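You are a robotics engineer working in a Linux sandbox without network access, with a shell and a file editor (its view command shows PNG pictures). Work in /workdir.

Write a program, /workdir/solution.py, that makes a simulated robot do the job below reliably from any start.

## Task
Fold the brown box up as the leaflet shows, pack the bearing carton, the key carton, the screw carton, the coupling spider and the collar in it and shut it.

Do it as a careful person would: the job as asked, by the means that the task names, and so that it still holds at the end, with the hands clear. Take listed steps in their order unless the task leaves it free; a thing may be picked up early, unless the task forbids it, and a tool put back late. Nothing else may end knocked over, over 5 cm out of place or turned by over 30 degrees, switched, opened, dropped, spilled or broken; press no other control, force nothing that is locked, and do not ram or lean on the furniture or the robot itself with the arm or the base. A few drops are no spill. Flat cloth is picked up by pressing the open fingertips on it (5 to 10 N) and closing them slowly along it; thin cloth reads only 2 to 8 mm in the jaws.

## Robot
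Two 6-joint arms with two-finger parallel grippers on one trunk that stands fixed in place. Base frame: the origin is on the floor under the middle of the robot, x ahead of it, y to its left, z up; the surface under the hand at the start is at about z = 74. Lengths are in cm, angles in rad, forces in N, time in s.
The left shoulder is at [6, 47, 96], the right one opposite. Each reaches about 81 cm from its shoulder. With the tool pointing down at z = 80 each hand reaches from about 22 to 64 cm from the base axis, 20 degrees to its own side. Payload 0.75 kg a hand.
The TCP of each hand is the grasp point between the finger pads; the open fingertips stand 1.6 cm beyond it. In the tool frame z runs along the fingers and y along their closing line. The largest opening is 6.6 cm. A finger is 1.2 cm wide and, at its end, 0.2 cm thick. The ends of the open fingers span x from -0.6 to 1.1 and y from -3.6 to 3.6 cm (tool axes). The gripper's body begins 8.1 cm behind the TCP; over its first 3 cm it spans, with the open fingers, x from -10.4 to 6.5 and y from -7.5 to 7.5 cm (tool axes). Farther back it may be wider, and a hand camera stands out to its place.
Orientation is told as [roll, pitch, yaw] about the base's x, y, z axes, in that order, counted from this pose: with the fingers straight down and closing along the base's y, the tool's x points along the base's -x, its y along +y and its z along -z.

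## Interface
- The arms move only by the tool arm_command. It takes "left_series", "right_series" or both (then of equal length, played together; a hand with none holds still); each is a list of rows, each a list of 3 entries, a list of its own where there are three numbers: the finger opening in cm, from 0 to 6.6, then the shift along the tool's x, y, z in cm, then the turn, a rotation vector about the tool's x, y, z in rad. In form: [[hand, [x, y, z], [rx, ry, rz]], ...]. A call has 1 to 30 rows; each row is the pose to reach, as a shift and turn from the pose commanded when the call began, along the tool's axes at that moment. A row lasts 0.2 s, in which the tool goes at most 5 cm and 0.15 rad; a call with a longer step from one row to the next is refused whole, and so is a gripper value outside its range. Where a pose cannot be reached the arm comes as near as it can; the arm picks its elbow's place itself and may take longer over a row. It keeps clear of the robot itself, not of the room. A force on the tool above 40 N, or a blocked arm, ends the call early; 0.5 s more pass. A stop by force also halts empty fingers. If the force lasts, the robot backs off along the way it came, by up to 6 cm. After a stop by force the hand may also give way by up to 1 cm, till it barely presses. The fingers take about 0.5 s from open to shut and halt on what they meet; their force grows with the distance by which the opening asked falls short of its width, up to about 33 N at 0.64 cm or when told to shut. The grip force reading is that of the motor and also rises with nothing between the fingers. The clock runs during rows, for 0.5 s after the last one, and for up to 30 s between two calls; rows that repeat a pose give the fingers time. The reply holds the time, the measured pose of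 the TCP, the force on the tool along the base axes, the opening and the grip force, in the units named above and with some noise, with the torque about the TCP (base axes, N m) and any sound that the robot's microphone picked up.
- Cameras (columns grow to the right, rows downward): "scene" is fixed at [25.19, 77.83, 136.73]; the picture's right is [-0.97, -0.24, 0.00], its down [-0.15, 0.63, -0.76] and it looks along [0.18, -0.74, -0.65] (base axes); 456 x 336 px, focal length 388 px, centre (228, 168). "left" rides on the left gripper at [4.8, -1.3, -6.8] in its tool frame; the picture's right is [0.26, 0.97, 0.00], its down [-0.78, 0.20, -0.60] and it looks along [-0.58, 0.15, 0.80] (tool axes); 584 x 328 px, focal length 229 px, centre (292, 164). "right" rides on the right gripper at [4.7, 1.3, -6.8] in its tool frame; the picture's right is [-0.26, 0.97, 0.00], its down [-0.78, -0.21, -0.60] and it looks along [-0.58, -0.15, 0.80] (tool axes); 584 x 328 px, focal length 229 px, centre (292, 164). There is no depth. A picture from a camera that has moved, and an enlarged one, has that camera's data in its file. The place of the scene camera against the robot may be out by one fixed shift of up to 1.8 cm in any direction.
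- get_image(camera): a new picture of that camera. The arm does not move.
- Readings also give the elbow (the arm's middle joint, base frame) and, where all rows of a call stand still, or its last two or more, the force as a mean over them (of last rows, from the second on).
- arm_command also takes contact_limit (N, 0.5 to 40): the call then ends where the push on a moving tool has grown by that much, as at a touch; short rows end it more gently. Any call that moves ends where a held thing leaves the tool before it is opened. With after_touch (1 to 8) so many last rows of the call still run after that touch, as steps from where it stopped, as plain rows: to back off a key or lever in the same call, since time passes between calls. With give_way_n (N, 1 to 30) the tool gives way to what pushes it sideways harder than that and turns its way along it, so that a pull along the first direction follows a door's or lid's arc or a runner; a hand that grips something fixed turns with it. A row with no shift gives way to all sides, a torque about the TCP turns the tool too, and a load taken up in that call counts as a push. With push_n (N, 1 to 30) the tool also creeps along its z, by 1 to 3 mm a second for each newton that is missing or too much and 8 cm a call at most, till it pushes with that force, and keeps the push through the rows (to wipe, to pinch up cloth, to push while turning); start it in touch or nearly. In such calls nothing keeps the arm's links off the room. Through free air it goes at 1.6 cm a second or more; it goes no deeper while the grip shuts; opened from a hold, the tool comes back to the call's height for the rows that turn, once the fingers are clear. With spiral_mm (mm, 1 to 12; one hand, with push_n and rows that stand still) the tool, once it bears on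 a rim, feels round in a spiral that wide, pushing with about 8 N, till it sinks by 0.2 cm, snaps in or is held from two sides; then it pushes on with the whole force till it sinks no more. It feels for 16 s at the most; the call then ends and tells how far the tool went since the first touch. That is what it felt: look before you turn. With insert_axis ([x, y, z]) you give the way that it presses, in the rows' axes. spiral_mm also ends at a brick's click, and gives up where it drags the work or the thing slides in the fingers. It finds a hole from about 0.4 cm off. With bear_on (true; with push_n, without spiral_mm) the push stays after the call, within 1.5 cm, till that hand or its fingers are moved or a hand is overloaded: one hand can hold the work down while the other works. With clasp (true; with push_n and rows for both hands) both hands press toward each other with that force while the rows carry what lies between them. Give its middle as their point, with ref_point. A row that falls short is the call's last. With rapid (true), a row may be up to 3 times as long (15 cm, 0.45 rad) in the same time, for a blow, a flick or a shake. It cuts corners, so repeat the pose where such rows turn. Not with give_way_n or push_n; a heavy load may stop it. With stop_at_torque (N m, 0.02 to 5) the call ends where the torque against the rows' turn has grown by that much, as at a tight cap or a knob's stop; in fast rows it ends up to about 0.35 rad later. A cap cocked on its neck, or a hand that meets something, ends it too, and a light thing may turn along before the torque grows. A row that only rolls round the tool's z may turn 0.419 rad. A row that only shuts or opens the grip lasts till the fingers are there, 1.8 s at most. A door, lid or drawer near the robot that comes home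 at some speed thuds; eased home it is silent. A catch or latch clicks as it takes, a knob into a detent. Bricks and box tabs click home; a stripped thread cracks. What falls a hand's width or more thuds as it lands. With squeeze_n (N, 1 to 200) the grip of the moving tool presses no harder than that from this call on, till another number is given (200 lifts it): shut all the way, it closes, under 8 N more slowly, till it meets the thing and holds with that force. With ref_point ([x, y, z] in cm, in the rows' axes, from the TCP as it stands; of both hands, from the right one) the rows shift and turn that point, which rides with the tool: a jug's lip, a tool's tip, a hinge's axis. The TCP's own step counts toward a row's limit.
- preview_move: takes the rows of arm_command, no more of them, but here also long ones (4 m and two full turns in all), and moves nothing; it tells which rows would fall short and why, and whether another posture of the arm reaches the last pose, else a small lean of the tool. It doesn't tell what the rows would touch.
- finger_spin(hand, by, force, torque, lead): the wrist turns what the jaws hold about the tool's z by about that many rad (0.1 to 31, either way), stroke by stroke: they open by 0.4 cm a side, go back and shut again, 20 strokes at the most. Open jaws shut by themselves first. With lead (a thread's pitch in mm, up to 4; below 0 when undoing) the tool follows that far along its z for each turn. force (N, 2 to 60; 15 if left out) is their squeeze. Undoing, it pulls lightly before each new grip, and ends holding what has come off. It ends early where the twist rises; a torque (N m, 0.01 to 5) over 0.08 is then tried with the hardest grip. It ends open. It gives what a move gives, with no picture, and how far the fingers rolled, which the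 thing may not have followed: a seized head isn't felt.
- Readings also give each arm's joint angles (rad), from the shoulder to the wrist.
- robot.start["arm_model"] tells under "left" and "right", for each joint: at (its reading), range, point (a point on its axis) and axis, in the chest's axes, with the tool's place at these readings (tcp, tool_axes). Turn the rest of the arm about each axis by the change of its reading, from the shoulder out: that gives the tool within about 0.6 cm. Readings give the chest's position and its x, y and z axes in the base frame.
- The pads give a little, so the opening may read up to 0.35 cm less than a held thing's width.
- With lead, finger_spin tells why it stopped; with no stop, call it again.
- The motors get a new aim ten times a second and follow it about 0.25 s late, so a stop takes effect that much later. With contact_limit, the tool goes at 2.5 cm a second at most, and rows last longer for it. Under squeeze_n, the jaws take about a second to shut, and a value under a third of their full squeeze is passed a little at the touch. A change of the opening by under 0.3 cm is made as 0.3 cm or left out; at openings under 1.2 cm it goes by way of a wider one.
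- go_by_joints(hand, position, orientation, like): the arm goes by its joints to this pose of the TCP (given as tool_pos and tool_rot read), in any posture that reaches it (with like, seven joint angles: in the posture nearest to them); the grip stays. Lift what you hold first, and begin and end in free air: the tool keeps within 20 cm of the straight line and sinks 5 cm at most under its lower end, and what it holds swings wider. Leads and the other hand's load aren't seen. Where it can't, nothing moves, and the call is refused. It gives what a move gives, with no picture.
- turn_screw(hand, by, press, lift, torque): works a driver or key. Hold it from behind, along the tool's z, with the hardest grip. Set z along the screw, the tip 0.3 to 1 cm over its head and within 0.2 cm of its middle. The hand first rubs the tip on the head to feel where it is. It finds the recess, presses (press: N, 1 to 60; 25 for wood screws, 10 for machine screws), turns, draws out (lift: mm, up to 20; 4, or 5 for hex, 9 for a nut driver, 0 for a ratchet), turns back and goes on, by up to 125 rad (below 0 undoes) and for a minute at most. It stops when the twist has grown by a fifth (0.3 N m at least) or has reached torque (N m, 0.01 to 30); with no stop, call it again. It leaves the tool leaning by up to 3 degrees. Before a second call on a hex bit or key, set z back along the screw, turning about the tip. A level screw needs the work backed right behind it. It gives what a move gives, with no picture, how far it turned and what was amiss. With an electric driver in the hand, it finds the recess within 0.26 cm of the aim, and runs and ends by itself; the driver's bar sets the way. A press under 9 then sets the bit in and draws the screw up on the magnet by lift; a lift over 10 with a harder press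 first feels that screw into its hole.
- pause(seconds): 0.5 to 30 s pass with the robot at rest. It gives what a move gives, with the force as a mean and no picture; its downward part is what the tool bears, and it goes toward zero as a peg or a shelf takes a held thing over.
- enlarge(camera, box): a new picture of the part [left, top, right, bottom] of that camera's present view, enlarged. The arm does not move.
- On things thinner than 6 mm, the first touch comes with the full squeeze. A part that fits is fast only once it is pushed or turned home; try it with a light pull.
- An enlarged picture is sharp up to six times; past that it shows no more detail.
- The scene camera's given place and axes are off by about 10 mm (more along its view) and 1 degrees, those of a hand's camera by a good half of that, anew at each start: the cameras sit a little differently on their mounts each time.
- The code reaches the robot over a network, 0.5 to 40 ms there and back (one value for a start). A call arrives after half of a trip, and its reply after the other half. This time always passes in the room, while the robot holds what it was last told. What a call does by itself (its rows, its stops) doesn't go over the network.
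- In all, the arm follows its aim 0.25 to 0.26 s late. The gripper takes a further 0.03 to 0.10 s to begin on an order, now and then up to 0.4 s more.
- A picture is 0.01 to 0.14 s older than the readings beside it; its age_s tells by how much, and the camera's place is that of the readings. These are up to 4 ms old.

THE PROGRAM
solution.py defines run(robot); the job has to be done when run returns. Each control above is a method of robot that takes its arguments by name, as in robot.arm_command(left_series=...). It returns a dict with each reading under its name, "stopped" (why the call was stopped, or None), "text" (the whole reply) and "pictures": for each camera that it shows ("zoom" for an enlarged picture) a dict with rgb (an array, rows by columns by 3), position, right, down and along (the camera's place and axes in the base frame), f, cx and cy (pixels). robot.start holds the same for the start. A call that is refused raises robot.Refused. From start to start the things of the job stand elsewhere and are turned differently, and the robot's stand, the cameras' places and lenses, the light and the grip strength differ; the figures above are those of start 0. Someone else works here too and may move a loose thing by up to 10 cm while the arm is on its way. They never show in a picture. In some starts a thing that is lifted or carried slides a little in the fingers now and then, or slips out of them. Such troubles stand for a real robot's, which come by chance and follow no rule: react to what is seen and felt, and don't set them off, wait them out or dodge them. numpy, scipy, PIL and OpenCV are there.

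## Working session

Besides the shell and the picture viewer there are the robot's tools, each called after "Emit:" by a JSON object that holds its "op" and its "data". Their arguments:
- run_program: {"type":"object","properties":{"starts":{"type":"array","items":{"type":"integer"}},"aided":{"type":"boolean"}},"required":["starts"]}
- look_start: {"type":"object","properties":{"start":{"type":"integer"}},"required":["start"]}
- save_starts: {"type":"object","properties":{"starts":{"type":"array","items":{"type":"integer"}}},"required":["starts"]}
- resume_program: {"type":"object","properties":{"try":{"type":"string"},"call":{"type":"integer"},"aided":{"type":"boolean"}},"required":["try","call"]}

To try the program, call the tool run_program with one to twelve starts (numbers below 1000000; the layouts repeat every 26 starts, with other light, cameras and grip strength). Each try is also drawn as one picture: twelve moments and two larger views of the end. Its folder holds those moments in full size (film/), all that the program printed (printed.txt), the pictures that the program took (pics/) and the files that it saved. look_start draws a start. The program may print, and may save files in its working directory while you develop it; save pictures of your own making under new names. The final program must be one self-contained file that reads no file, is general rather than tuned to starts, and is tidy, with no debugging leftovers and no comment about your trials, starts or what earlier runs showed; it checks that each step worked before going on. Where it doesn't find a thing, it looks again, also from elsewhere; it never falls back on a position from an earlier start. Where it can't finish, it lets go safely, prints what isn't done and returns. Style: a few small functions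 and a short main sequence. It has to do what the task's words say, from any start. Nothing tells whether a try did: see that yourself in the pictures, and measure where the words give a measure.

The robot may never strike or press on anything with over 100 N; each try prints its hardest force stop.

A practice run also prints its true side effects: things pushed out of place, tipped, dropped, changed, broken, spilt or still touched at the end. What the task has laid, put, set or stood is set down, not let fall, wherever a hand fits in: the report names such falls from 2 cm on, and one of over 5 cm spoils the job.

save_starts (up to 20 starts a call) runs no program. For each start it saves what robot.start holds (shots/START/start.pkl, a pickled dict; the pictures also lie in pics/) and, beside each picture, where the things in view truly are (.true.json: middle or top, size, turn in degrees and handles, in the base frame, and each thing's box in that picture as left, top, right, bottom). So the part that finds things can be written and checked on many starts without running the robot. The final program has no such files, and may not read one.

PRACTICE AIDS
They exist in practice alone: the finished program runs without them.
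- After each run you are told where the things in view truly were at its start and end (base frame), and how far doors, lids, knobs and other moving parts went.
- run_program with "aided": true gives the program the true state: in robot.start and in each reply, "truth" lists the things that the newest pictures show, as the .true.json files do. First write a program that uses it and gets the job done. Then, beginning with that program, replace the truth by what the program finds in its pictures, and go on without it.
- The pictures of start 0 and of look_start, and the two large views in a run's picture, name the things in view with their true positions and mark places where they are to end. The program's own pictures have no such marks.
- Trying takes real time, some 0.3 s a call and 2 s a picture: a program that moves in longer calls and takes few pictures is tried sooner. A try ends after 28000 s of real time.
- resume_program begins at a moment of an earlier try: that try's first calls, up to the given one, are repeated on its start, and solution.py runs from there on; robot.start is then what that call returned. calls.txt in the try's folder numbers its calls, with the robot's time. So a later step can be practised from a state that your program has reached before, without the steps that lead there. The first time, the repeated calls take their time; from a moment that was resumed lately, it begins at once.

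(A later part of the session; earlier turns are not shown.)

View /workdir/view/sc0.png

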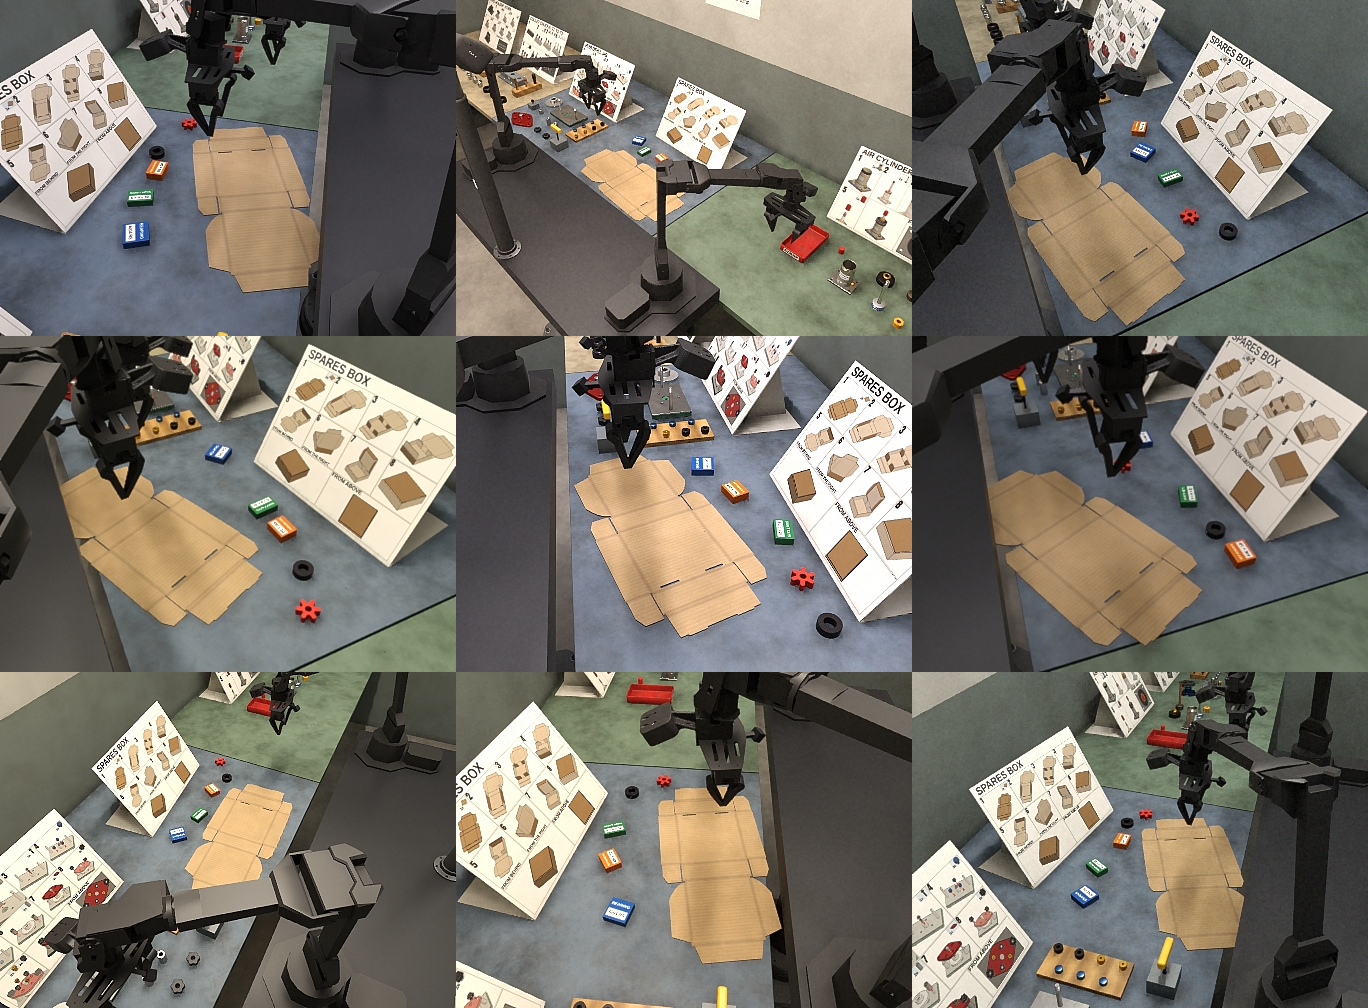

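View /workdir/view/sc1.png

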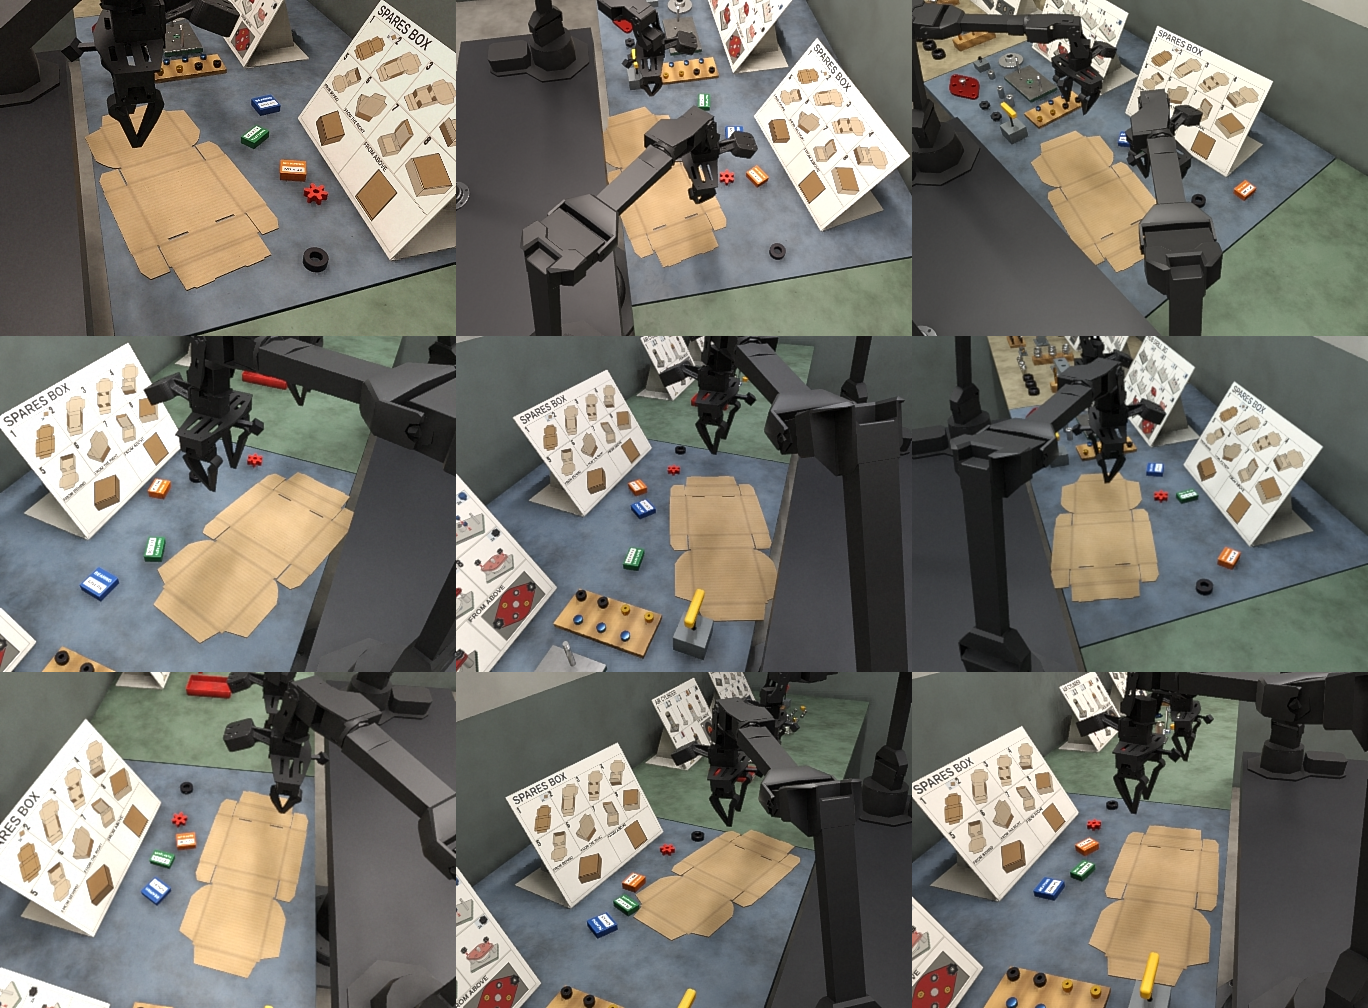

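View /workdir/view/sc2.png

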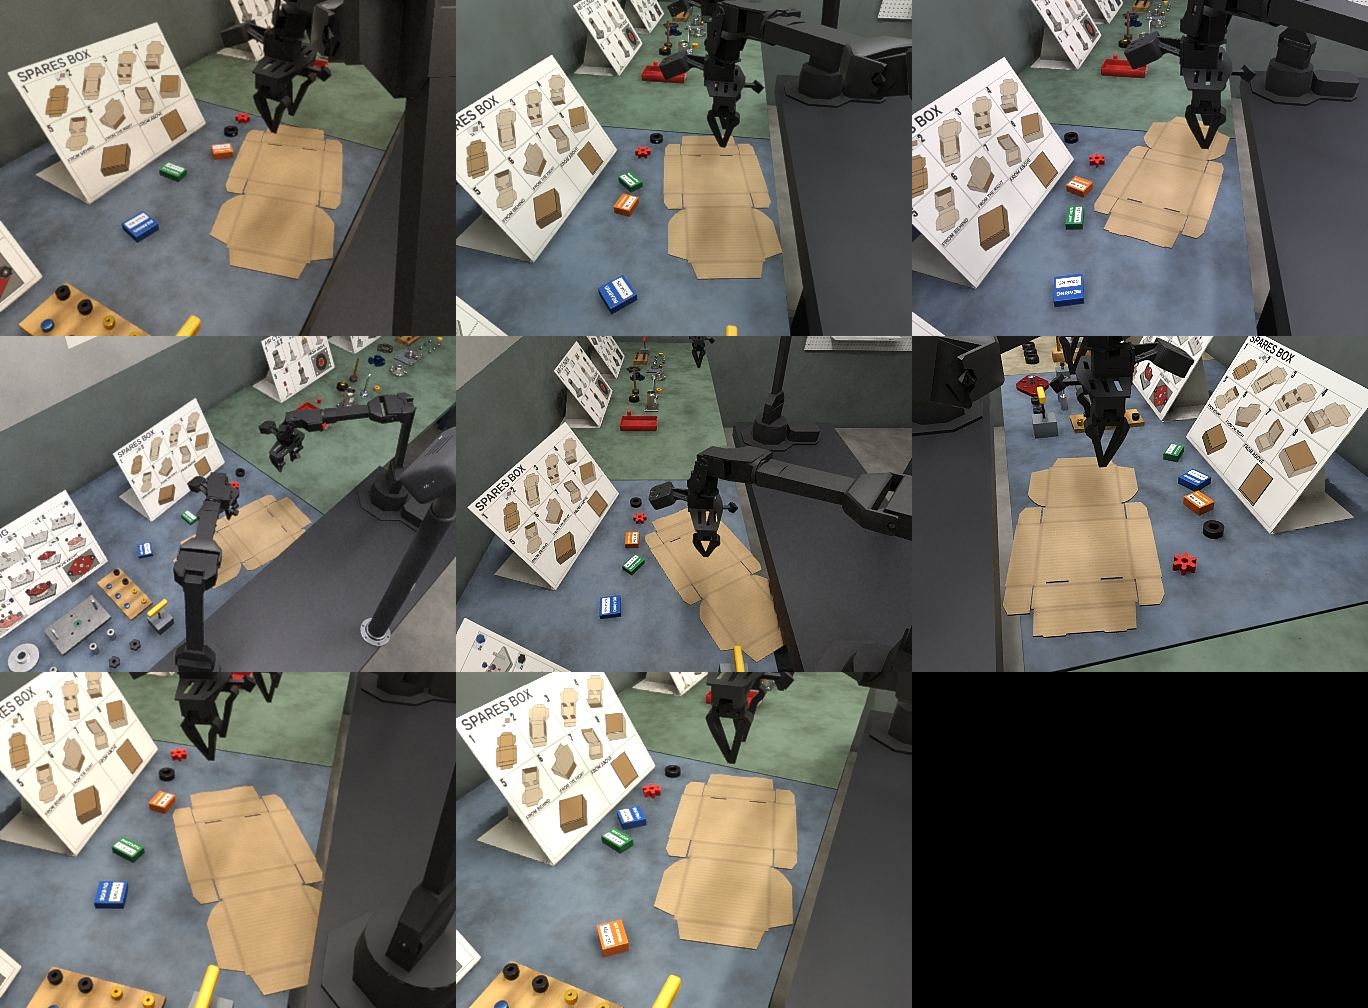

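```bash
cd /workdir && cat > solution.py <<'E'
import numpy as np, json
from PIL import Image
def run(robot):
    print(json.dumps(robot.start.get('truth')))
    for i,b in enumerate([[230,40,330,140],[300,50,400,150],[370,80,456,180],[230,100,330,200],[300,120,400,220],[360,130,456,230],[90,150,280,330]]):
        r=robot.enlarge(camera='scene',box=b)
        p=r['pictures']['zoom']
        print({k:(v if k!='rgb' else v.shape) for k,v in p.items()})
        print(r['text'], r.keys())
        Image.fromarray(p['rgb']).save(f'z{i}.png')
E
```

```text
(no output)
```

Emit:
{"op": "run_program", "data": {"starts": [2], "aided": true}}

```text
start 2: the program ran to its end; ended at 1 s after 7 calls; force stops 0; side effects: none; picture: runs/003_start2/film.png
truly, at the start (base frame, cm): brown box middle [34.4, -11.4, 74.1], turned 13.0 degrees; bearing carton middle [55.2, 10.7, 74.9], turned -59.0 degrees; brown box inside top [34.3, -11.2, 74.3], turned 13.0 degrees; key carton middle [57.1, -1.5, 74.9], turned 0.0 degrees; screw carton middle [58.9, 20.6, 75.0], turned 54.0 degrees; coupling spider middle [55.0, -14.7, 74.8], turned -100.0 degrees; collar middle [60.6, -22.2, 74.8], turned 92.0 degrees; brown box lid middle [29.6, 9.7, 74.1], turned to 0.0 degrees (shut 90.0, open 0.0); brown box right lid wing middle [38.8, 12.1, 74.1], turned to 0.0 degrees (shut 90.0, open 0.0); brown box left side middle [24.1, -13.7, 74.1], turned to 0.0 degrees (shut 90.0, open 0.0); brown box lid flap middle [27.3, 19.5, 74.1], turned to 0.0 degrees (shut 90.0, open 0.0); brown box front wall middle [36.8, -22.2, 74.1], turned to -0.0 degrees (shut 90.0, open 0.0); brown box left front ear middle [26.6, -24.7, 74.1], turned to -0.0 degrees (shut 90.0,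 open 0.0); brown box back wall middle [31.9, -0.6, 74.1], turned to -0.0 degrees (shut 90.0, open 0.0); brown box wall top middle [37.5, -24.8, 74.1], turned to -0.0 degrees (shut 90.0, open 0.0); brown box left lid wing middle [20.2, 7.9, 74.1], turned to 0.0 degrees (shut 90.0, open 0.0)
truly, at the end (base frame, cm): brown box middle [34.4, -11.4, 74.1], turned 13.0 degrees; bearing carton middle [55.2, 10.7, 74.9], turned -59.0 degrees; brown box inside top [34.3, -11.2, 74.3], turned 13.0 degrees; key carton middle [57.1, -1.5, 74.9], turned 0.0 degrees; screw carton middle [58.9, 20.6, 75.0], turned 54.0 degrees; coupling spider middle [55.0, -14.7, 74.8], turned -100.0 degrees; collar middle [60.6, -22.2, 74.8], turned 92.0 degrees; brown box lid middle [29.6, 9.7, 74.1], turned to 0.0 degrees (shut 90.0, open 0.0); brown box right lid wing middle [38.8, 12.1, 74.1], turned to 0.0 degrees (shut 90.0, open 0.0); brown box lid flap middle [27.3, 19.5, 74.1], turned to 0.0 degrees (shut 90.0, open 0.0); brown box left side middle [24.1, -13.7, 74.1], turned to 0.0 degrees (shut 90.0, open 0.0); brown box front wall middle [36.8, -22.2, 74.1], turned to -0.0 degrees (shut 90.0, open 0.0); brown box left front ear middle [26.6, -24.7, 74.1], turned to -0.0 degrees (shut 90.0, open 0.0); brown box wall top middle [37.5, -24.8, 74.1], turned to -0.0 degrees (shut 90.0, open 0.0); brown box back wall middle [31.9, -0.6, 74.1], turned to -0.0 degrees (shut 90.0, open 0.0); brown box left lid wing middle [20.2, 7.9, 74.1], turned to 0.0 degrees (shut 90.0, open 0.0)
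truly, parts that move: brown box lid turns from 90 (shut) to 0 (open) degrees: 0 at the start, 0 to 0 on the way, 0 at the end; brown box right lid wing turns from 90 (shut) to 0 (open) degrees: 0 at the start, 0 to 0 on the way, 0 at the end; brown box left side turns from 90 (shut) to 0 (open) degrees: 0 at the start, 0 to 0 on the way, 0 at the end; brown box lid flap turns from 90 (shut) to 0 (open) degrees: 0 at the start, 0 to 0 on the way, 0 at the end; brown box front wall turns from 90 (shut) to 0 (open) degrees: -0 at the start, -0 to -0 on the way, -0 at the end; brown box left front ear turns from 90 (shut) to 0 (open) degrees: -0 at the start, -0 to -0 on the way, -0 at the end; brown box back wall turns from 90 (shut) to 0 (open) degrees: -0 at the start, -0 to -0 on the way, -0 at the end; brown box wall top turns from 90 (shut) to 0 (open) degrees: -0 at the start, -0 to -0 on the way, -0 at the end
t', '3.36 times; it has an f, cx and cy of its own', 'truth', 'pictures'])
{'position': array([ 20.34, -60.01, 143.78]), 'right': array([ 0.9051, -0.4252,  0.    ]), 'down': array([-0.2948, -0.6275, -0.7206]), 'along': array([ 0.3064,  0.6522, -0.6933]), 'f': 1233.6, 'cx': -181.9, 'cy': 396.5, 'age_s': 0.085, 'rgb': (336, 456, 3)}
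3.36 times; it has an f, cx and cy of its own dict_keys(['stopped', 'text', '3.36 times; it has an f, cx and cy of its own', 'truth', 'pictures'])
{'position': array([ 20.34, -60.01, 143.78]), 'right': array([ 0.9051, -0.4252,  0.    ]), 'down': array([-0.2948, -0.6275, -0.7206]), 'along': array([ 0.3064,  0.6522, -0.6933]), 'f': 1233.6, 'cx': -310.1, 'cy': 295.7, 'age_s': 0.108, 'rgb': (336, 456, 3)}
3.36 times; it has an f, cx and cy of its own dict_keys(['stopped', 'text', '3.36 times; it has an f, cx and cy of its own', 'truth', 'pictures'])
{'position': array([ 20.34, -60.01, 143.78]), 'right': array([ 0.9051, -0.4252,  0.    ]), 'down': array([-0.2948, -0.6275, -0.7206]), 'along': array([ 0.3064,  0.6522, -0.6933]), 'f': 1233.6, 'cx': 53.3, 'cy': 228.5, 'age_s': 0.108, 'rgb': (336, 456, 3)}
3.36 times; it has an f, cx and cy of its own dict_keys(['stopped', 'text', '3.36 times; it has an f, cx and cy of its own', 'truth', 'pictures'])
{'position': array([ 20.34, -60.01, 143.78]), 'right': array([ 0.9051, -0.4252,  0.    ]), 'down': array([-0.2948, -0.6275, -0.7206]), 'along': array([ 0.3064,  0.6522, -0.6933]), 'f': 1233.6, 'cx': -181.9, 'cy': 161.3, 'age_s': 0.098, 'rgb': (336, 456, 3)}
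3.36 times; it has an f, cx and cy of its own dict_keys(['stopped', 'text', '3.36 times; it has an f, cx and cy of its own', 'truth', 'pictures'])
{'position': array([ 20.34, -60.01, 143.78]), 'right': array([ 0.9051, -0.4252,  0.    ]), 'down': array([-0.2948, -0.6275, -0.7206]), 'along': array([ 0.3064,  0.6522, -0.6933]), 'f': 1233.6, 'cx': -310.1, 'cy': 127.7, 'age_s': 0.098, 'rgb': (336, 456, 3)}
3.36 times; it has an f, cx and cy of its own dict_keys(['stopped', 'text', '3.36 times; it has an f, cx and cy of its own', 'truth', 'pictures'])
{'position': array([ 20.34, -60.01, 143.78]), 'right': array([ 0.9051, -0.4252,  0.    ]), 'down': array([-0.2948, -0.6275, -0.7206]), 'along': array([ 0.3064,  0.6522, -0.6933]), 'f': 685.3, 'cx': 308.3, 'cy': 33.6, 'age_s': 0.107, 'rgb': (336, 456, 3)}
1.87 times; it has an f, cx and cy of its own dict_keys(['stopped', 'text', '1.87 times; it has an f, cx and cy of its own', 'truth', 'pictures'])
```

```bash
cd /workdir && ls -R runs/003_start2; cat runs/003_start2/calls.txt; python3 -c "
from PIL import Image
W=Image.new('RGB',(456*3,336*2))
for i in range(6): W.paste(Image.open(f'runs/003_start2/z{i}.png'),((i%3)*456,(i//3)*336))
W.save('view/a.png')"
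```

```text
runs/003_start2:
calls.txt
film
film.png
pics
printed.txt
solution.py
z0.png
z1.png
z2.png
z3.png
z4.png
z5.png
z6.png

runs/003_start2/film:
00_0s.png
01_0s.png
02_0s.png
03_0s.png
04_0s.png
05_0s.png
06_1s.png
07_1s.png
08_1s.png
09_1s.png
10_1s.png
11_1s.png

runs/003_start2/pics:
000_left.json
000_left.png
000_right.json
000_right.png
000_scene.json
000_scene.png
001_zoom.json
001_zoom.png
002_zoom.json
002_zoom.png
003_zoom.json
003_zoom.png
004_zoom.json
004_zoom.png
005_zoom.json
005_zoom.png
006_zoom.json
006_zoom.png
007_zoom.json
007_zoom.png
1 0.0 s enlarge
2 0.1 s enlarge
3 0.2 s enlarge
4 0.3 s enlarge
5 0.4 s enlarge
6 0.5 s enlarge
7 0.6 s enlarge
```

View /workdir/view/a.png

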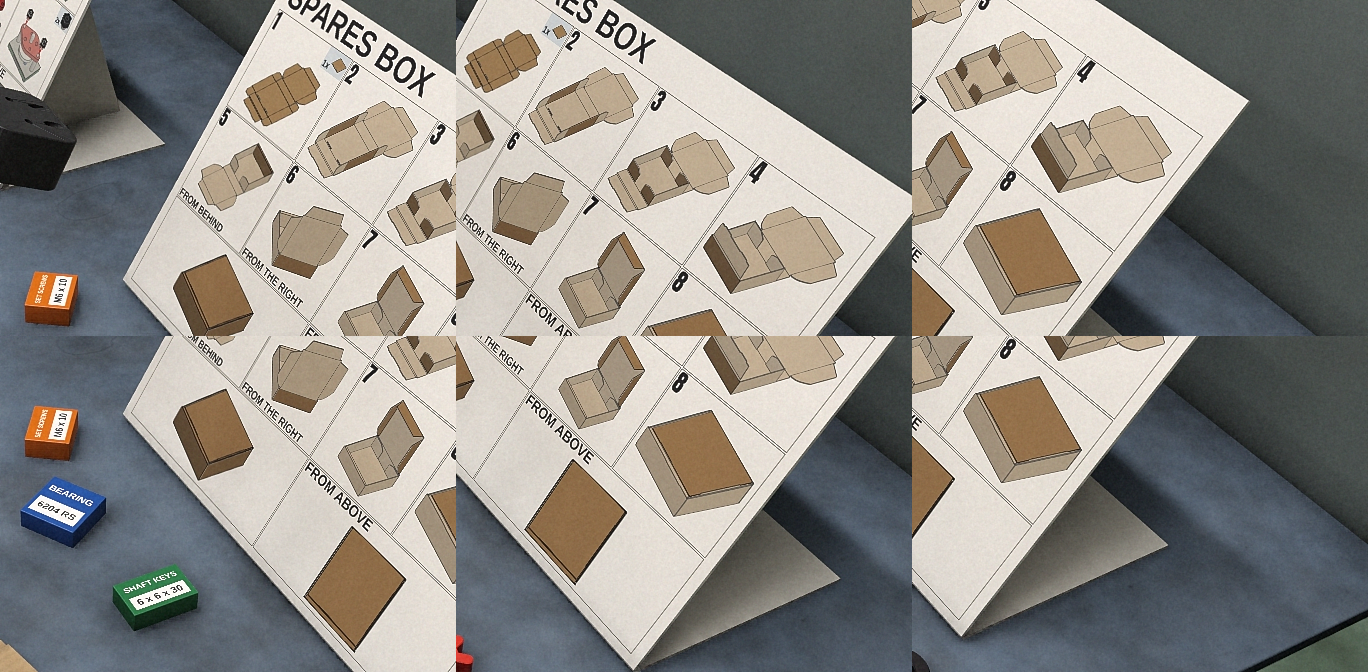

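```bash
cd /workdir && cat > solution.py <<'E'
import numpy as np, json, time
from PIL import Image
def show(r):
    print({k:v for k,v in r.items() if k not in('pictures','truth','text')}, list(r.get('pictures',{}).keys()))
    print('TEXT',r['text'])
def run(robot):
    t=time.time()
    r=robot.arm_command(left_series=[[6.6,[0,0,0],[0,0,0]]]); show(r); print(time.time()-t)
    r=robot.preview_move(left_series=[[6.6,[-30,0,0],[0,0,0]],[6.6,[-80,0,0],[0,0,0]]]); show(r); print(time.time()-t)
    r=robot.go_by_joints(hand='right',position=[30,-45,105],orientation=[0,0,0]); show(r); print(time.time()-t)
    r=robot.go_by_joints(hand='left',position=[42,0,100],orientation=[0,-0.95,0.0]); show(r); print(time.time()-t)
    r=robot.get_image(camera='left'); show(r); print(time.time()-t)
    r=robot.pause(seconds=0.5); show(r); print(time.time()-t)
    for b in [[120,0,300,100],[260,0,440,100],[120,80,300,180],[260,80,440,180]]:
        r=robot.enlarge(camera='left',box=b)
    print(time.time()-t)
    r=robot.go_by_joints(hand='left',position=[30,0,108],orientation=[0,0.3,0.0]); show(r)
    r=robot.get_image(camera='left')
    print(json.dumps(r['truth']))
    r=robot.get_image(camera='scene')
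    print(json.dumps(r['truth']))
    print([a for a in dir(robot) if not a.startswith('_')])
E
```

```text
(no output)
```

Emit:
{"op": "run_program", "data": {"starts": [2], "aided": true}}

```text
start 2: the program crashed; ended at 5 s after 11 calls; force stops 0; side effects: none; picture: runs/004_start2/film.png
truly, at the start (base frame, cm): brown box middle [34.4, -11.4, 74.1], turned 13.0 degrees; bearing carton middle [55.2, 10.7, 74.9], turned -59.0 degrees; brown box inside top [34.3, -11.2, 74.3], turned 13.0 degrees; key carton middle [57.1, -1.5, 74.9], turned 0.0 degrees; screw carton middle [58.9, 20.6, 75.0], turned 54.0 degrees; coupling spider middle [55.0, -14.7, 74.8], turned -100.0 degrees; collar middle [60.6, -22.2, 74.8], turned 92.0 degrees; brown box lid middle [29.6, 9.7, 74.1], turned to 0.0 degrees (shut 90.0, open 0.0); brown box right lid wing middle [38.8, 12.1, 74.1], turned to 0.0 degrees (shut 90.0, open 0.0); brown box left side middle [24.1, -13.7, 74.1], turned to 0.0 degrees (shut 90.0, open 0.0); brown box lid flap middle [27.3, 19.5, 74.1], turned to 0.0 degrees (shut 90.0, open 0.0); brown box front wall middle [36.8, -22.2, 74.1], turned to -0.0 degrees (shut 90.0, open 0.0); brown box left front ear middle [26.6, -24.7, 74.1], turned to -0.0 degrees (shut 90.0, open 0.0); brown box back wall middle [31.9, -0.6, 74.1], turned to -0.0 degrees (shut 90.0, open 0.0); brown box wall top middle [37.5, -24.8, 74.1], turned to -0.0 degrees (shut 90.0, open 0.0); brown box left lid wing middle [20.2, 7.9, 74.1], turned to 0.0 degrees (shut 90.0, open 0.0)
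truly, at the end (base frame, cm): brown box middle [34.4, -11.4, 74.1], turned 13.0 degrees; bearing carton middle [55.2, 10.7, 74.9], turned -59.0 degrees; key carton middle [57.1, -1.5, 74.9], turned 0.0 degrees; screw carton middle [58.9, 20.6, 75.0], turned 54.0 degrees; brown box right back ear middle [42.2, 1.7, 74.1], turned to 0.0 degrees (shut 90.0, open 0.0); brown box right side middle [44.7, -9.0, 74.1], turned to 0.0 degrees (shut 90.0, open 0.0); brown box right lid wing middle [38.8, 12.1, 74.1], turned to 0.0 degrees (shut 90.0, open 0.0); brown box lid middle [29.6, 9.7, 74.1], turned to 0.0 degrees (shut 90.0, open 0.0); brown box right front ear middle [47.2, -20.0, 74.1], turned to -0.0 degrees (shut 90.0, open 0.0); brown box lid flap middle [27.3, 19.5, 74.1], turned to 0.0 degrees (shut 90.0, open 0.0); brown box left side middle [24.1, -13.7, 74.1], turned to 0.0 degrees (shut 90.0, open 0.0); brown box front wall middle [36.8, -22.2, 74.1], turned to -0.0 degrees (shut 90.0, open 0.0); brown box inner wall middle [38.1, -27.5, 74.1], turned to 0.0 degrees (shut 90.0, open 0.0); brown box wall top middle [37.5, -24.8, 74.1], turned to -0.0 degrees (shut 90.0, open 0.0); leaflet middle [76.1, -0.1, 87.3], turned -89.0 degrees; brown box left front ear middle [26.6, -24.7, 74.1], turned to -0.0 degrees (shut 90.0, open 0.0)
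truly, parts that move: brown box lid turns from 90 (shut) to 0 (open) degrees: 0 at the start, 0 to 0 on the way, 0 at the end; brown box right lid wing turns from 90 (shut) to 0 (open) degrees: 0 at the start, 0 to 0 on the way, 0 at the end; brown box left side turns from 90 (shut) to 0 (open) degrees: 0 at the start, 0 to 0 on the way, 0 at the end; brown box lid flap turns from 90 (shut) to 0 (open) degrees: 0 at the start, 0 to 0 on the way, 0 at the end; brown box front wall turns from 90 (shut) to 0 (open) degrees: -0 at the start, -0 to -0 on the way, -0 at the end; brown box left front ear turns from 90 (shut) to 0 (open) degrees: -0 at the start, -0 to -0 on the way, -0 at the end; brown box back wall turns from 90 (shut) to 0 (open) degrees: -0 at the start, -0 to -0 on the way, -0 at the end; brown box wall top turns from 90 (shut) to 0 (open) degrees: -0 at the start, -0 to -0 on the way, -0 at the end
, 0.091]
right_elbow: [0.5, -47.5, 126.1]
chest position: [0.0, 0.0, 96.0]
chest axes: [[1.0, 0.0, 0.0], [0.0, 1.0, 0.0], [0.0, 0.0, 1.0]]
2.7670209407806396
{'stopped': None, 'taken': ''} ['left']
TEXT taken
3.686447858810425
{'stopped': None, 'clock': 5.2, 'left_tool_pos': [41.96, 0.42, 98.77], 'left_tool_rot': [0.047, -0.932, -0.035], 'left_ft_force': [-3.2, 6.6, 0.3], 'left_mean force': [-2.58, 6.89, -0.02], 'left_wrist_torque': [0.11, 0.09, 0.03], 'left_width': 6.61, 'left_finger_force': 0.0, 'left_joint angles': [1.169, 0.597, 0.0, 1.201, -0.967, 1.134, 1.499], 'left_elbow': [14.48, 26.89, 117.49], 'right_tool_pos': [30.0, -44.89, 104.61], 'right_tool_rot': [-0.005, 0.017, 0.0], 'right_ft_force': [3.4, 0.7, 2.0], 'right_mean force': [3.77, 1.24, 1.81], 'right_wrist_torque': [0.02, 0.07, -0.06], 'right_width': 6.61, 'right_finger_force': 0.1, 'right_joint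 angles': [0.091, -0.377, 0.0, 1.998, -0.003, 1.539, 0.089], 'right_elbow': [0.5, -47.5, 126.1], 'chest position': [0.0, 0.0, 96.0], 'chest axes': [[1.0, 0.0, 0.0], [0.0, 1.0, 0.0], [0.0, 0.0, 1.0]]} []
TEXT clock: 5.2
left_tool_pos: [41.96, 0.42, 98.77]
left_tool_rot: [0.047, -0.932, -0.035]
left_ft_force: [-3.2, 6.6, 0.3]
left_mean force: [-2.58, 6.89, -0.02]
left_wrist_torque: [0.11, 0.09, 0.03]
left_width: 6.61
left_finger_force: 0.0
left_joint angles: [1.169, 0.597, 0.0, 1.201, -0.967, 1.134, 1.499]
left_elbow: [14.48, 26.89, 117.49]
right_tool_pos: [30.0, -44.89, 104.61]
right_tool_rot: [-0.005, 0.017, 0.0]
right_ft_force: [3.4, 0.7, 2.0]
right_mean force: [3.77, 1.24, 1.81]
right_wrist_torque: [0.02, 0.07, -0.06]
right_width: 6.61
right_finger_force: 0.1
right_joint angles: [0.091, -0.377, 0.0, 1.998, -0.003, 1.539, 0.089]
right_elbow: [0.5, -47.5, 126.1]
chest position: [0.0, 0.0, 96.0]
chest axes: [[1.0, 0.0, 0.0], [0.0, 1.0, 0.0], [0.0, 0.0, 1.0]]
4.271049737930298
6.265530586242676
Traceback (most recent call last):
  File "solution.py", line 17, in run
    r=robot.go_by_joints(hand='left',position=[30,0,108],orientation=[0,0.3,0.0]); show(r)
Refused: it found no way there; nothing moved
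```

```bash
cd /workdir && grep -v -E '^(left_|right_|chest)' runs/004_start2/printed.txt | cut -c1-700 | head -20; ls runs/004_start2/pics; cat runs/004_start2/calls.txt;  python3 -c "
from PIL import Image
import glob
fs=sorted(glob.glob('runs/004_start2/pics/*.png'))[-5:]
W=Image.new('RGB',(584*2,328*3))
for i,f in enumerate(fs[1:]+fs[:1]): W.paste(Image.open(f),((i%2)*584,(i//2)*328))
W.rotate(180).save('view/a.png')"
```

```text
{'stopped': None, 'clock': 0.7, 'left_tool_pos': [33.14, 12.16, 102.77], 'left_tool_rot': [0.021, 0.018, -0.003], 'left_ft_force': [-2.3, 2.8, -2.1], 'left_mean force': [-2.01, 2.76, -1.16], 'left_wrist_torque': [-0.05, -0.07, -0.02], 'left_width': 6.61, 'left_finger_force': 0.0, 'left_joint angles': [0.908, 0.305, 0.0, 1.269, 0.002, 1.595, 0.904], 'left_elbow': [15.0, 35.4, 122.8], 'right_tool_pos': [32.41, -14.08, 102.89], 'right_tool_rot': [-0.012, 0.009, 0.005], 'right_ft_force': [0.4, 1.7, 0.1], 'right_mean force': [1.98, 2.25, 1.29], 'right_wrist_torque': [0.01, -0.08, -0.04], 'right_width': 6.61, 'right_finger_force': 0.0, 'right_joint angles': [0.895, 0.227, 0.0, 1.379, 0.0, 1.552, 0
TEXT clock: 0.7
left joints allow a turn about the tool's z of: [3.84, -2.094]
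0.49683523178100586
{'stopped': None, 'left hand would fall short': 'row 1, 2 (row 1: the arm is stretched; short by 16.0 cm and 0.0 rad; no clear posture reaches the last pose from here)'} []
TEXT left hand would fall short: row 1, 2 (row 1: the arm is stretched; short by 16.0 cm and 0.0 rad; no clear posture reaches the last pose from here)
0.7151691913604736
{'stopped': None, 'clock': 2.4, 'left_tool_pos': [33.14, 12.15, 102.78], 'left_tool_rot': [0.021, 0.018, -0.003], 'left_ft_force': [-1.9, 2.8, -0.9], 'left_wrist_torque': [-0.1, -0.03, -0.03], 'left_width': 6.61, 'left_finger_force': 0.1, 'left_joint angles': [0.908, 0.305, 0.0, 1.269, 0.002, 1.595, 0.904], 'left_elbow': [15.0, 35.4, 122.8], 'right_tool_pos': [30.05, -44.85, 104.66], 'right_tool_rot': [-0.005, 0.016, 0.0], 'right_ft_force': [4.3, 0.9, 2.8], 'right_wrist_torque': [0.01, 0.04, -0.11], 'right_width': 6.61, 'right_finger_force': 0.1, 'right_joint angles': [0.093, -0.375, 0.0, 1.995, -0.003, 1.539, 0.093], 'right_elbow': [0.5, -47.5, 126.1], 'chest position': [0.0, 0.0, 96.0], 'c
TEXT clock: 2.4
1.5064945220947266
{'stopped': None, 'clock': 4.2, 'left_tool_pos': [41.89, 0.47, 98.67], 'left_tool_rot': [0.049, -0.925, -0.035], 'left_ft_force': [-3.7, 7.4, -0.4], 'left_wrist_torque': [0.1, 0.06, 0.06], 'left_width': 6.61, 'left_finger_force': 0.1, 'left_joint angles': [1.169, 0.597, 0.0, 1.203, -0.96, 1.136, 1.494], 'left_elbow': [14.48, 26.89, 117.49], 'right_tool_pos': [30.01, -44.89, 104.62], 'right_tool_rot': [-0.005, 0.017, 0.0], 'right_ft_force': [3.6, 1.0, 1.9], 'right_wrist_torque': [-0.01, 0.06, -0.09], 'right_width': 6.61, 'right_finger_force': 0.0, 'right_joint angles': [0.091, -0.377, 0.0, 1.997, -0.003, 1.539, 0.091], 'right_elbow': [0.5, -47.5, 126.1], 'chest position': [0.0, 0.0, 96.0], 'c
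TEXT clock: 4.2
2.7670209407806396
{'stopped': None, 'taken': ''} ['left']
TEXT taken
3.686447858810425
{'stopped': None, 'clock': 5.2, 'left_tool_pos': [41.96, 0.42, 98.77], 'left_tool_rot': [0.047, -0.932, -0.035], 'left_ft_force': [-3.2, 6.6, 0.3], 'left_mean force': [-2.58, 6.89, -0.02], 'left_wrist_torque': [0.11, 0.09, 0.03], 'left_width': 6.61, 'left_finger_force': 0.0, 'left_joint angles': [1.169, 0.597, 0.0, 1.201, -0.967, 1.134, 1.499], 'left_elbow': [14.48, 26.89, 117.49], 'right_tool_pos': [30.0, -44.89, 104.61], 'right_tool_rot': [-0.005, 0.017, 0.0], 'right_ft_force': [3.4, 0.7, 2.0], 'right_mean force': [3.77, 1.24, 1.81], 'right_wrist_torque': [0.02, 0.07, -0.06], 'right_width': 6.61, 'right_finger_force': 0.1, 'right_joint angles': [0.091, -0.377, 0.0, 1.998, -0.003, 1.539, 0.
TEXT clock: 5.2
4.271049737930298
6.265530586242676
000_left.json
000_left.png
000_right.json
000_right.png
000_scene.json
000_scene.png
005_left.json
005_left.png
008_zoom.json
008_zoom.png
009_zoom.json
009_zoom.png
010_zoom.json
010_zoom.png
011_zoom.json
011_zoom.png
1 0.7 s arm_command
2 0.8 s preview_move
3 2.4 s go_by_joints
4 4.2 s go_by_joints
5 4.2 s get_image
6 5.2 s pause
7 5.2 s enlarge
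8 5.2 s enlarge
9 5.3 s enlarge
10 5.3 s enlarge
```

View /workdir/view/a.png

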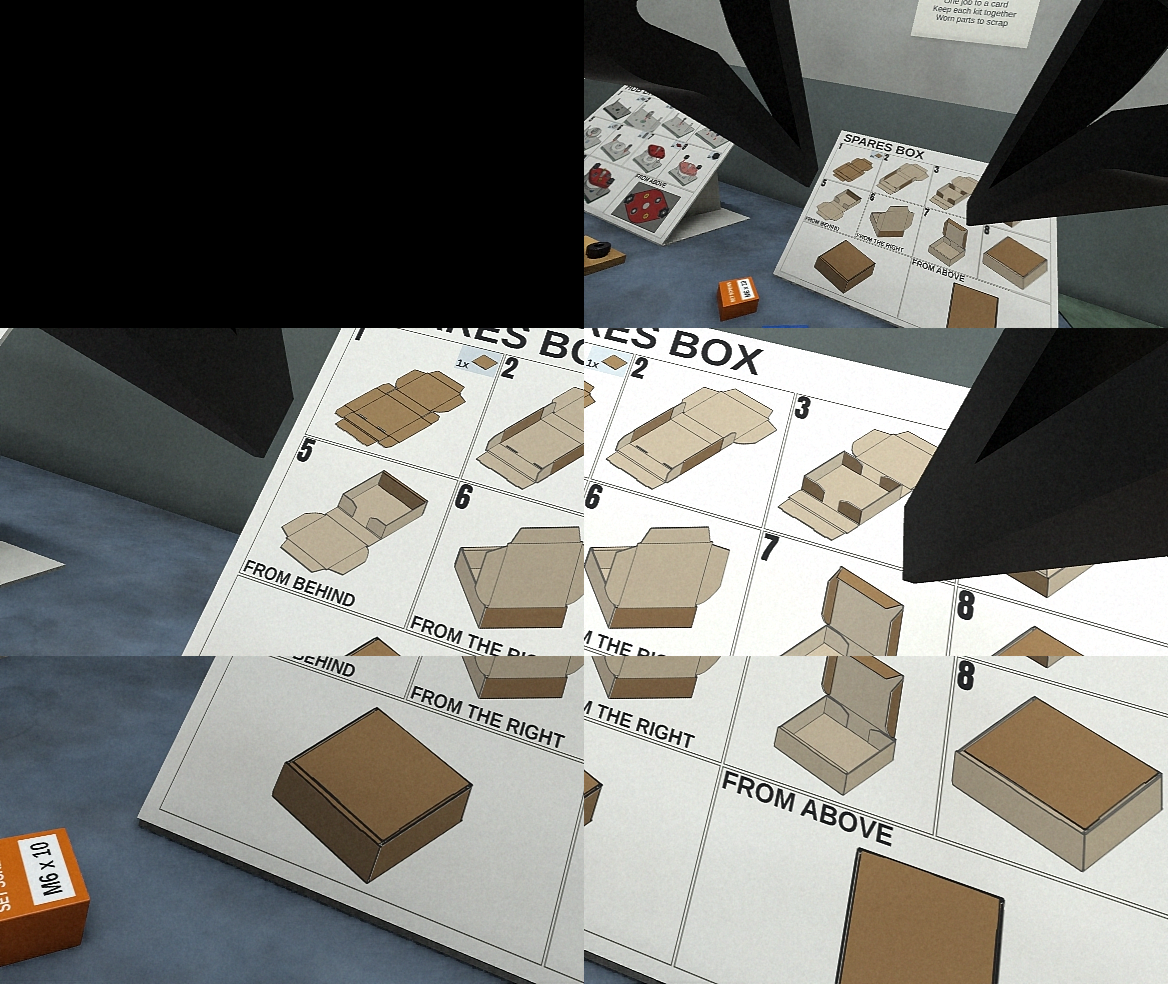

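```bash
cd /workdir && cat > /tmp/a.py <<'E'
import json,pickle,glob,collections
import numpy as np
D=collections.defaultdict(lambda:collections.defaultdict(list))
others=collections.defaultdict(list)
for s in range(26):
    th={}
    for f in glob.glob(f'shots/{s}/pics/*.true.json'):
        for t in json.load(open(f))['things']: th[t['name']]=t
    b=th['brown box'];c=np.array(b['centre'][:2])
    y=np.radians(b['yaw'])
    ax=[t for n,t in th.items() if n in('brown box lid','brown box lid flap','brown box inner wall','brown box wall top','brown box back wall','brown box front wall')]
    if len(ax)>2:
        P=np.array([t[k][:2] for t in ax for k in('centre','pivot')]+[c]); d=np.linalg.svd(P-P.mean(0))[2][0]
        if d@[-np.sin(y),np.cos(y)]<0:d=-d
        y=np.arctan2(-d[0],d[1])
    else: continue
    R=np.array([[np.cos(y),np.sin(y)],[-np.sin(y),np.cos(y)]])
    for n,t in th.items():
        if 'pivot' in t and 'brown' in n:
            D[n]['c'].append(R@(np.array(t['centre'][:2])-c));D[n]['p'].append(R@(np.array(t['pivot'][:2])-c));D[n]['a'].append(R@np.array(t['axis'][:2]))
            if 'handles' in t:D[n]['h'].append(R@(np.array(t['handles'][0][:2])-c))
        elif n=='brown box inside': D[n]['c'].append(R@(np.array(t['top'][:2])-c))
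        else: others[n].append((s,t.get('centre'),t.get('size')))
for n in sorted(D): print(n,len(D[n]['c']),{k:np.round(np.mean(v,0),2).tolist() for k,v in D[n].items()})
for n in others:
    if len(others[n])<15: print(n,others[n][:8])
E
python3 /tmp/a.py
cat > solution.py <<'E'
import numpy as np, json, time, pickle
def run(robot):
    robot.go_by_joints(hand='left',position=[30,55,105],orientation=[0,0,0])
    robot.go_by_joints(hand='right',position=[25,-60,105],orientation=[0,0,0])
    out=[]
    r=robot.get_image(camera='scene'); out.append(r)
    for b in [[70,100,290,300],[80,100,170,170],[140,100,230,170],[90,150,180,220],[170,140,260,210],[110,210,200,290],[200,190,290,270],[160,220,260,295]]:
        out.append(robot.enlarge(camera='scene',box=b))
    pickle.dump(out,open('o.pkl','wb'))
E
```

```text
brown box back wall 21 {'c': [-0.0, 11.08], 'p': [-0.01, 8.65], 'a': [1.0, -0.0]}
brown box front wall 20 {'c': [-0.0, -11.08], 'p': [-0.0, -8.66], 'a': [-1.0, 0.0]}
brown box inner wall 18 {'c': [-0.01, -16.51], 'p': [-0.0, -14.12], 'a': [-1.0, 0.0], 'h': [-0.0, -18.06]}
brown box inside 24 {'c': [0.0, 0.17]}
brown box left back ear 10 {'c': [-10.54, 11.02], 'p': [-10.61, 8.3], 'a': [1.0, 0.0], 'h': [-9.57, 13.07]}
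brown box left front ear 13 {'c': [-10.56, -11.26], 'p': [-10.62, -8.32], 'a': [-1.0, 0.0], 'h': [-9.58, -13.52]}
brown box left lid wing 14 {'c': [-9.56, 21.95], 'p': [-7.7, 21.63], 'a': [-0.0, 1.0], 'h': [-10.91, 23.03]}
brown box left side 10 {'c': [-10.56, -0.01], 'p': [-8.15, -0.0], 'a': [0.0, 1.0]}
brown box lid 21 {'c': [0.0, 21.63], 'p': [-0.0, 13.45], 'a': [1.0, 0.0]}
brown box lid flap 11 {'c': [0.01, 31.71], 'p': [0.01, 29.75], 'a': [1.0, -0.0], 'h': [0.0, 32.95]}
brown box right back ear 14 {'c': [10.53, 11.03], 'p': [10.62, 8.32], 'a': [1.0, -0.0], 'h': [10.11, 13.06]}
brown box right front ear 12 {'c': [10.55, -11.24], 'p': [10.61, -8.32], 'a': [-1.0, -0.0], 'h': [10.11, -13.51]}
brown box right lid wing 17 {'c': [9.57, 21.93], 'p': [7.7, 21.64], 'a': [-0.0, -1.0], 'h': [10.9, 23.04]}
brown box right side 5 {'c': [10.59, -0.03], 'p': [8.18, -0.03], 'a': [-0.0, -1.0]}
brown box wall top 21 {'c': [-0.0, -13.81], 'p': [-0.0, -13.46], 'a': [-1.0, 0.0]}
yellow hex key [(1, [30.5, 51.5, 80.0], [7.2, 1.6, 10.8]), (4, [30.5, 31.5, 80.0], [7.2, 1.6, 10.8]), (13, [30.5, 31.5, 80.0], [7.2, 1.6, 10.8]), (14, [30.5, 41.5, 80.0], [7.2, 1.6, 10.8]), (20, [30.5, 41.5, 80.0], [7.2, 1.6, 10.8])]
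scrap tray [(1, [60.0, -64.0, 75.5], [10.0, 17.0, 3.0])]
bush plate [(6, [35.0, 75.5, 75.9], [17.4, 10.4, 3.7])]
spacer sleeve [(6, [42.5, 62.0, 76.1], [2.2, 2.2, 4.2])]
star knob [(6, [35.0, 60.0, 75.1], [3.6, 3.1, 2.3])]
centre locator [(6, [45.5, 74.5, 75.3], [2.4, 2.4, 2.7])]
```

Emit:
{"op": "run_program", "data": {"starts": [9], "aided": true}}

```text
start 9: the program ran to its end; ended at 4 s after 11 calls; force stops 0; side effects: none; picture: runs/005_start9/film.png
truly, at the start (base frame, cm): brown box middle [35.6, 10.2, 74.1], turned 10.0 degrees; bearing carton middle [61.1, 35.1, 74.9], turned 5.0 degrees; brown box inside top [35.5, 10.4, 74.3], turned 10.0 degrees; key carton middle [54.4, 23.8, 74.9], turned -145.0 degrees; screw carton middle [57.8, 11.0, 75.0], turned -22.0 degrees; coupling spider middle [59.3, 3.7, 74.8], turned -33.0 degrees; collar middle [52.7, -10.3, 74.8], turned 61.0 degrees; brown box right lid wing middle [41.0, 33.5, 74.1], turned to 0.0 degrees (shut 90.0, open 0.0); brown box right back ear middle [44.0, 22.9, 74.1], turned to 0.0 degrees (shut 90.0, open 0.0); brown box lid middle [31.7, 31.5, 74.1], turned to 0.0 degrees (shut 90.0, open 0.0); brown box left front ear middle [27.2, -2.8, 74.1], turned to -0.0 degrees (shut 90.0, open 0.0); brown box lid flap middle [29.9, 41.4, 74.1], turned to 0.0 degrees (shut 90.0, open 0.0); brown box back wall middle [33.6, 21.1, 74.1], turned to -0.0 degrees (shut 90.0, open 0.0); brown box inner wall middle [38.6, -6.0, 74.1], turned to 0.0 degrees (shut 90.0, open 0.0); brown box wall top middle [38.1, -3.4, 74.1], turned to -0.0 degrees (shut 90.0, open 0.0); brown box front wall middle [37.6, -0.7, 74.1], turned to -0.0 degrees (shut 90.0, open 0.0)
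truly, at the end (base frame, cm): brown box middle [35.6, 10.2, 74.1], turned 10.0 degrees; bearing carton middle [61.1, 35.1, 74.9], turned 5.0 degrees; brown box inside top [35.5, 10.4, 74.3], turned 10.0 degrees; key carton middle [54.4, 23.8, 74.9], turned -145.0 degrees; screw carton middle [57.8, 11.0, 75.0], turned -22.0 degrees; coupling spider middle [59.3, 3.7, 74.8], turned -33.0 degrees; collar middle [52.7, -10.3, 74.8], turned 61.0 degrees; yellow hex key middle [30.5, 56.5, 80.0], turned -90.0 degrees; key block middle [30.5, 56.5, 76.1], turned -90.0 degrees; small drill bush middle [39.8, 56.0, 75.7], turned -90.0 degrees; rest button middle [42.4, 61.0, 75.5], turned -90.0 degrees; star knob middle [30.0, 67.2, 75.1], turned -90.0 degrees; small drill bush middle [44.9, 56.0, 75.7], turned -90.0 degrees; brown box lid flap middle [29.9, 41.4, 74.1], turned to 0.0 degrees (shut 90.0, open 0.0); spacer sleeve middle [37.5, 70.5, 76.1], turned -90.0 degrees; rest button middle [47.5, 61.0, 75.5], turned -90.0 degrees
truly, parts that move: brown box right lid wing turns from 90 (shut) to 0 (open) degrees: 0 at the start, 0 to 0 on the way, 0 at the end; brown box right back ear turns from 90 (shut) to 0 (open) degrees: 0 at the start, 0 to 0 on the way, 0 at the end; brown box lid turns from 90 (shut) to 0 (open) degrees: 0 at the start, 0 to 0 on the way, 0 at the end; brown box left front ear turns from 90 (shut) to 0 (open) degrees: -0 at the start, -0 to -0 on the way, -0 at the end; brown box lid flap turns from 90 (shut) to 0 (open) degrees: 0 at the start, 0 to 0 on the way, 0 at the end; brown box back wall turns from 90 (shut) to 0 (open) degrees: -0 at the start, -0 to -0 on the way, -0 at the end; brown box inner wall turns from 90 (shut) to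 0 (open) degrees: 0 at the start, 0 to 0 on the way, 0 at the end; brown box wall top turns from 90 (shut) to 0 (open) degrees: -0 at the start, -0 to -0 on the way, -0 at the end
```

```bash
cd /workdir && cat > /tmp/a.py <<'E'
import json,pickle,glob,cv2
import numpy as np
from PIL import Image
o=pickle.load(open('runs/005_start9/o.pkl','rb'))
c=np.array([35.6,10.2,74.3]);y=np.radians(10.4)
S=24
u=(np.arange(32*S)/S-16); v=(np.arange(58*S)/S-22)
V,U=np.meshgrid(v,u)
P=c+U[...,None]*np.array([np.cos(y),np.sin(y),0])+V[...,None]*np.array([-np.sin(y),np.cos(y),0])
out=np.zeros(U.shape+(3,),np.uint8)
for r in o:
    p=list(r['pictures'].values())[0]
    d=P-p['position'];z=d@p['along'];x=(d@p['right'])/z*p['f']+p['cx']-.5;yy=(d@p['down'])/z*p['f']+p['cy']-.5
    im=cv2.remap(p['rgb'],x.astype('f'),yy.astype('f'),cv2.INTER_CUBIC)
    m=(x>1)&(x<454)&(yy>1)&(yy<334)
    out[m]=im[m]
Image.fromarray(out).save('view/a.png')
print([t['name'] for t in o[0]['truth']] if isinstance(o[0]['truth'],list) else o[0]['truth'].keys())
E
python3 /tmp/a.py
```

```text
['brown box', 'bearing carton', 'brown box inside', 'key carton', 'screw carton', 'coupling spider', 'collar', 'yellow hex key', 'key block', 'small drill bush', 'rest button', 'star knob', 'small drill bush', 'brown box lid flap', 'spacer sleeve', 'rest button']
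```

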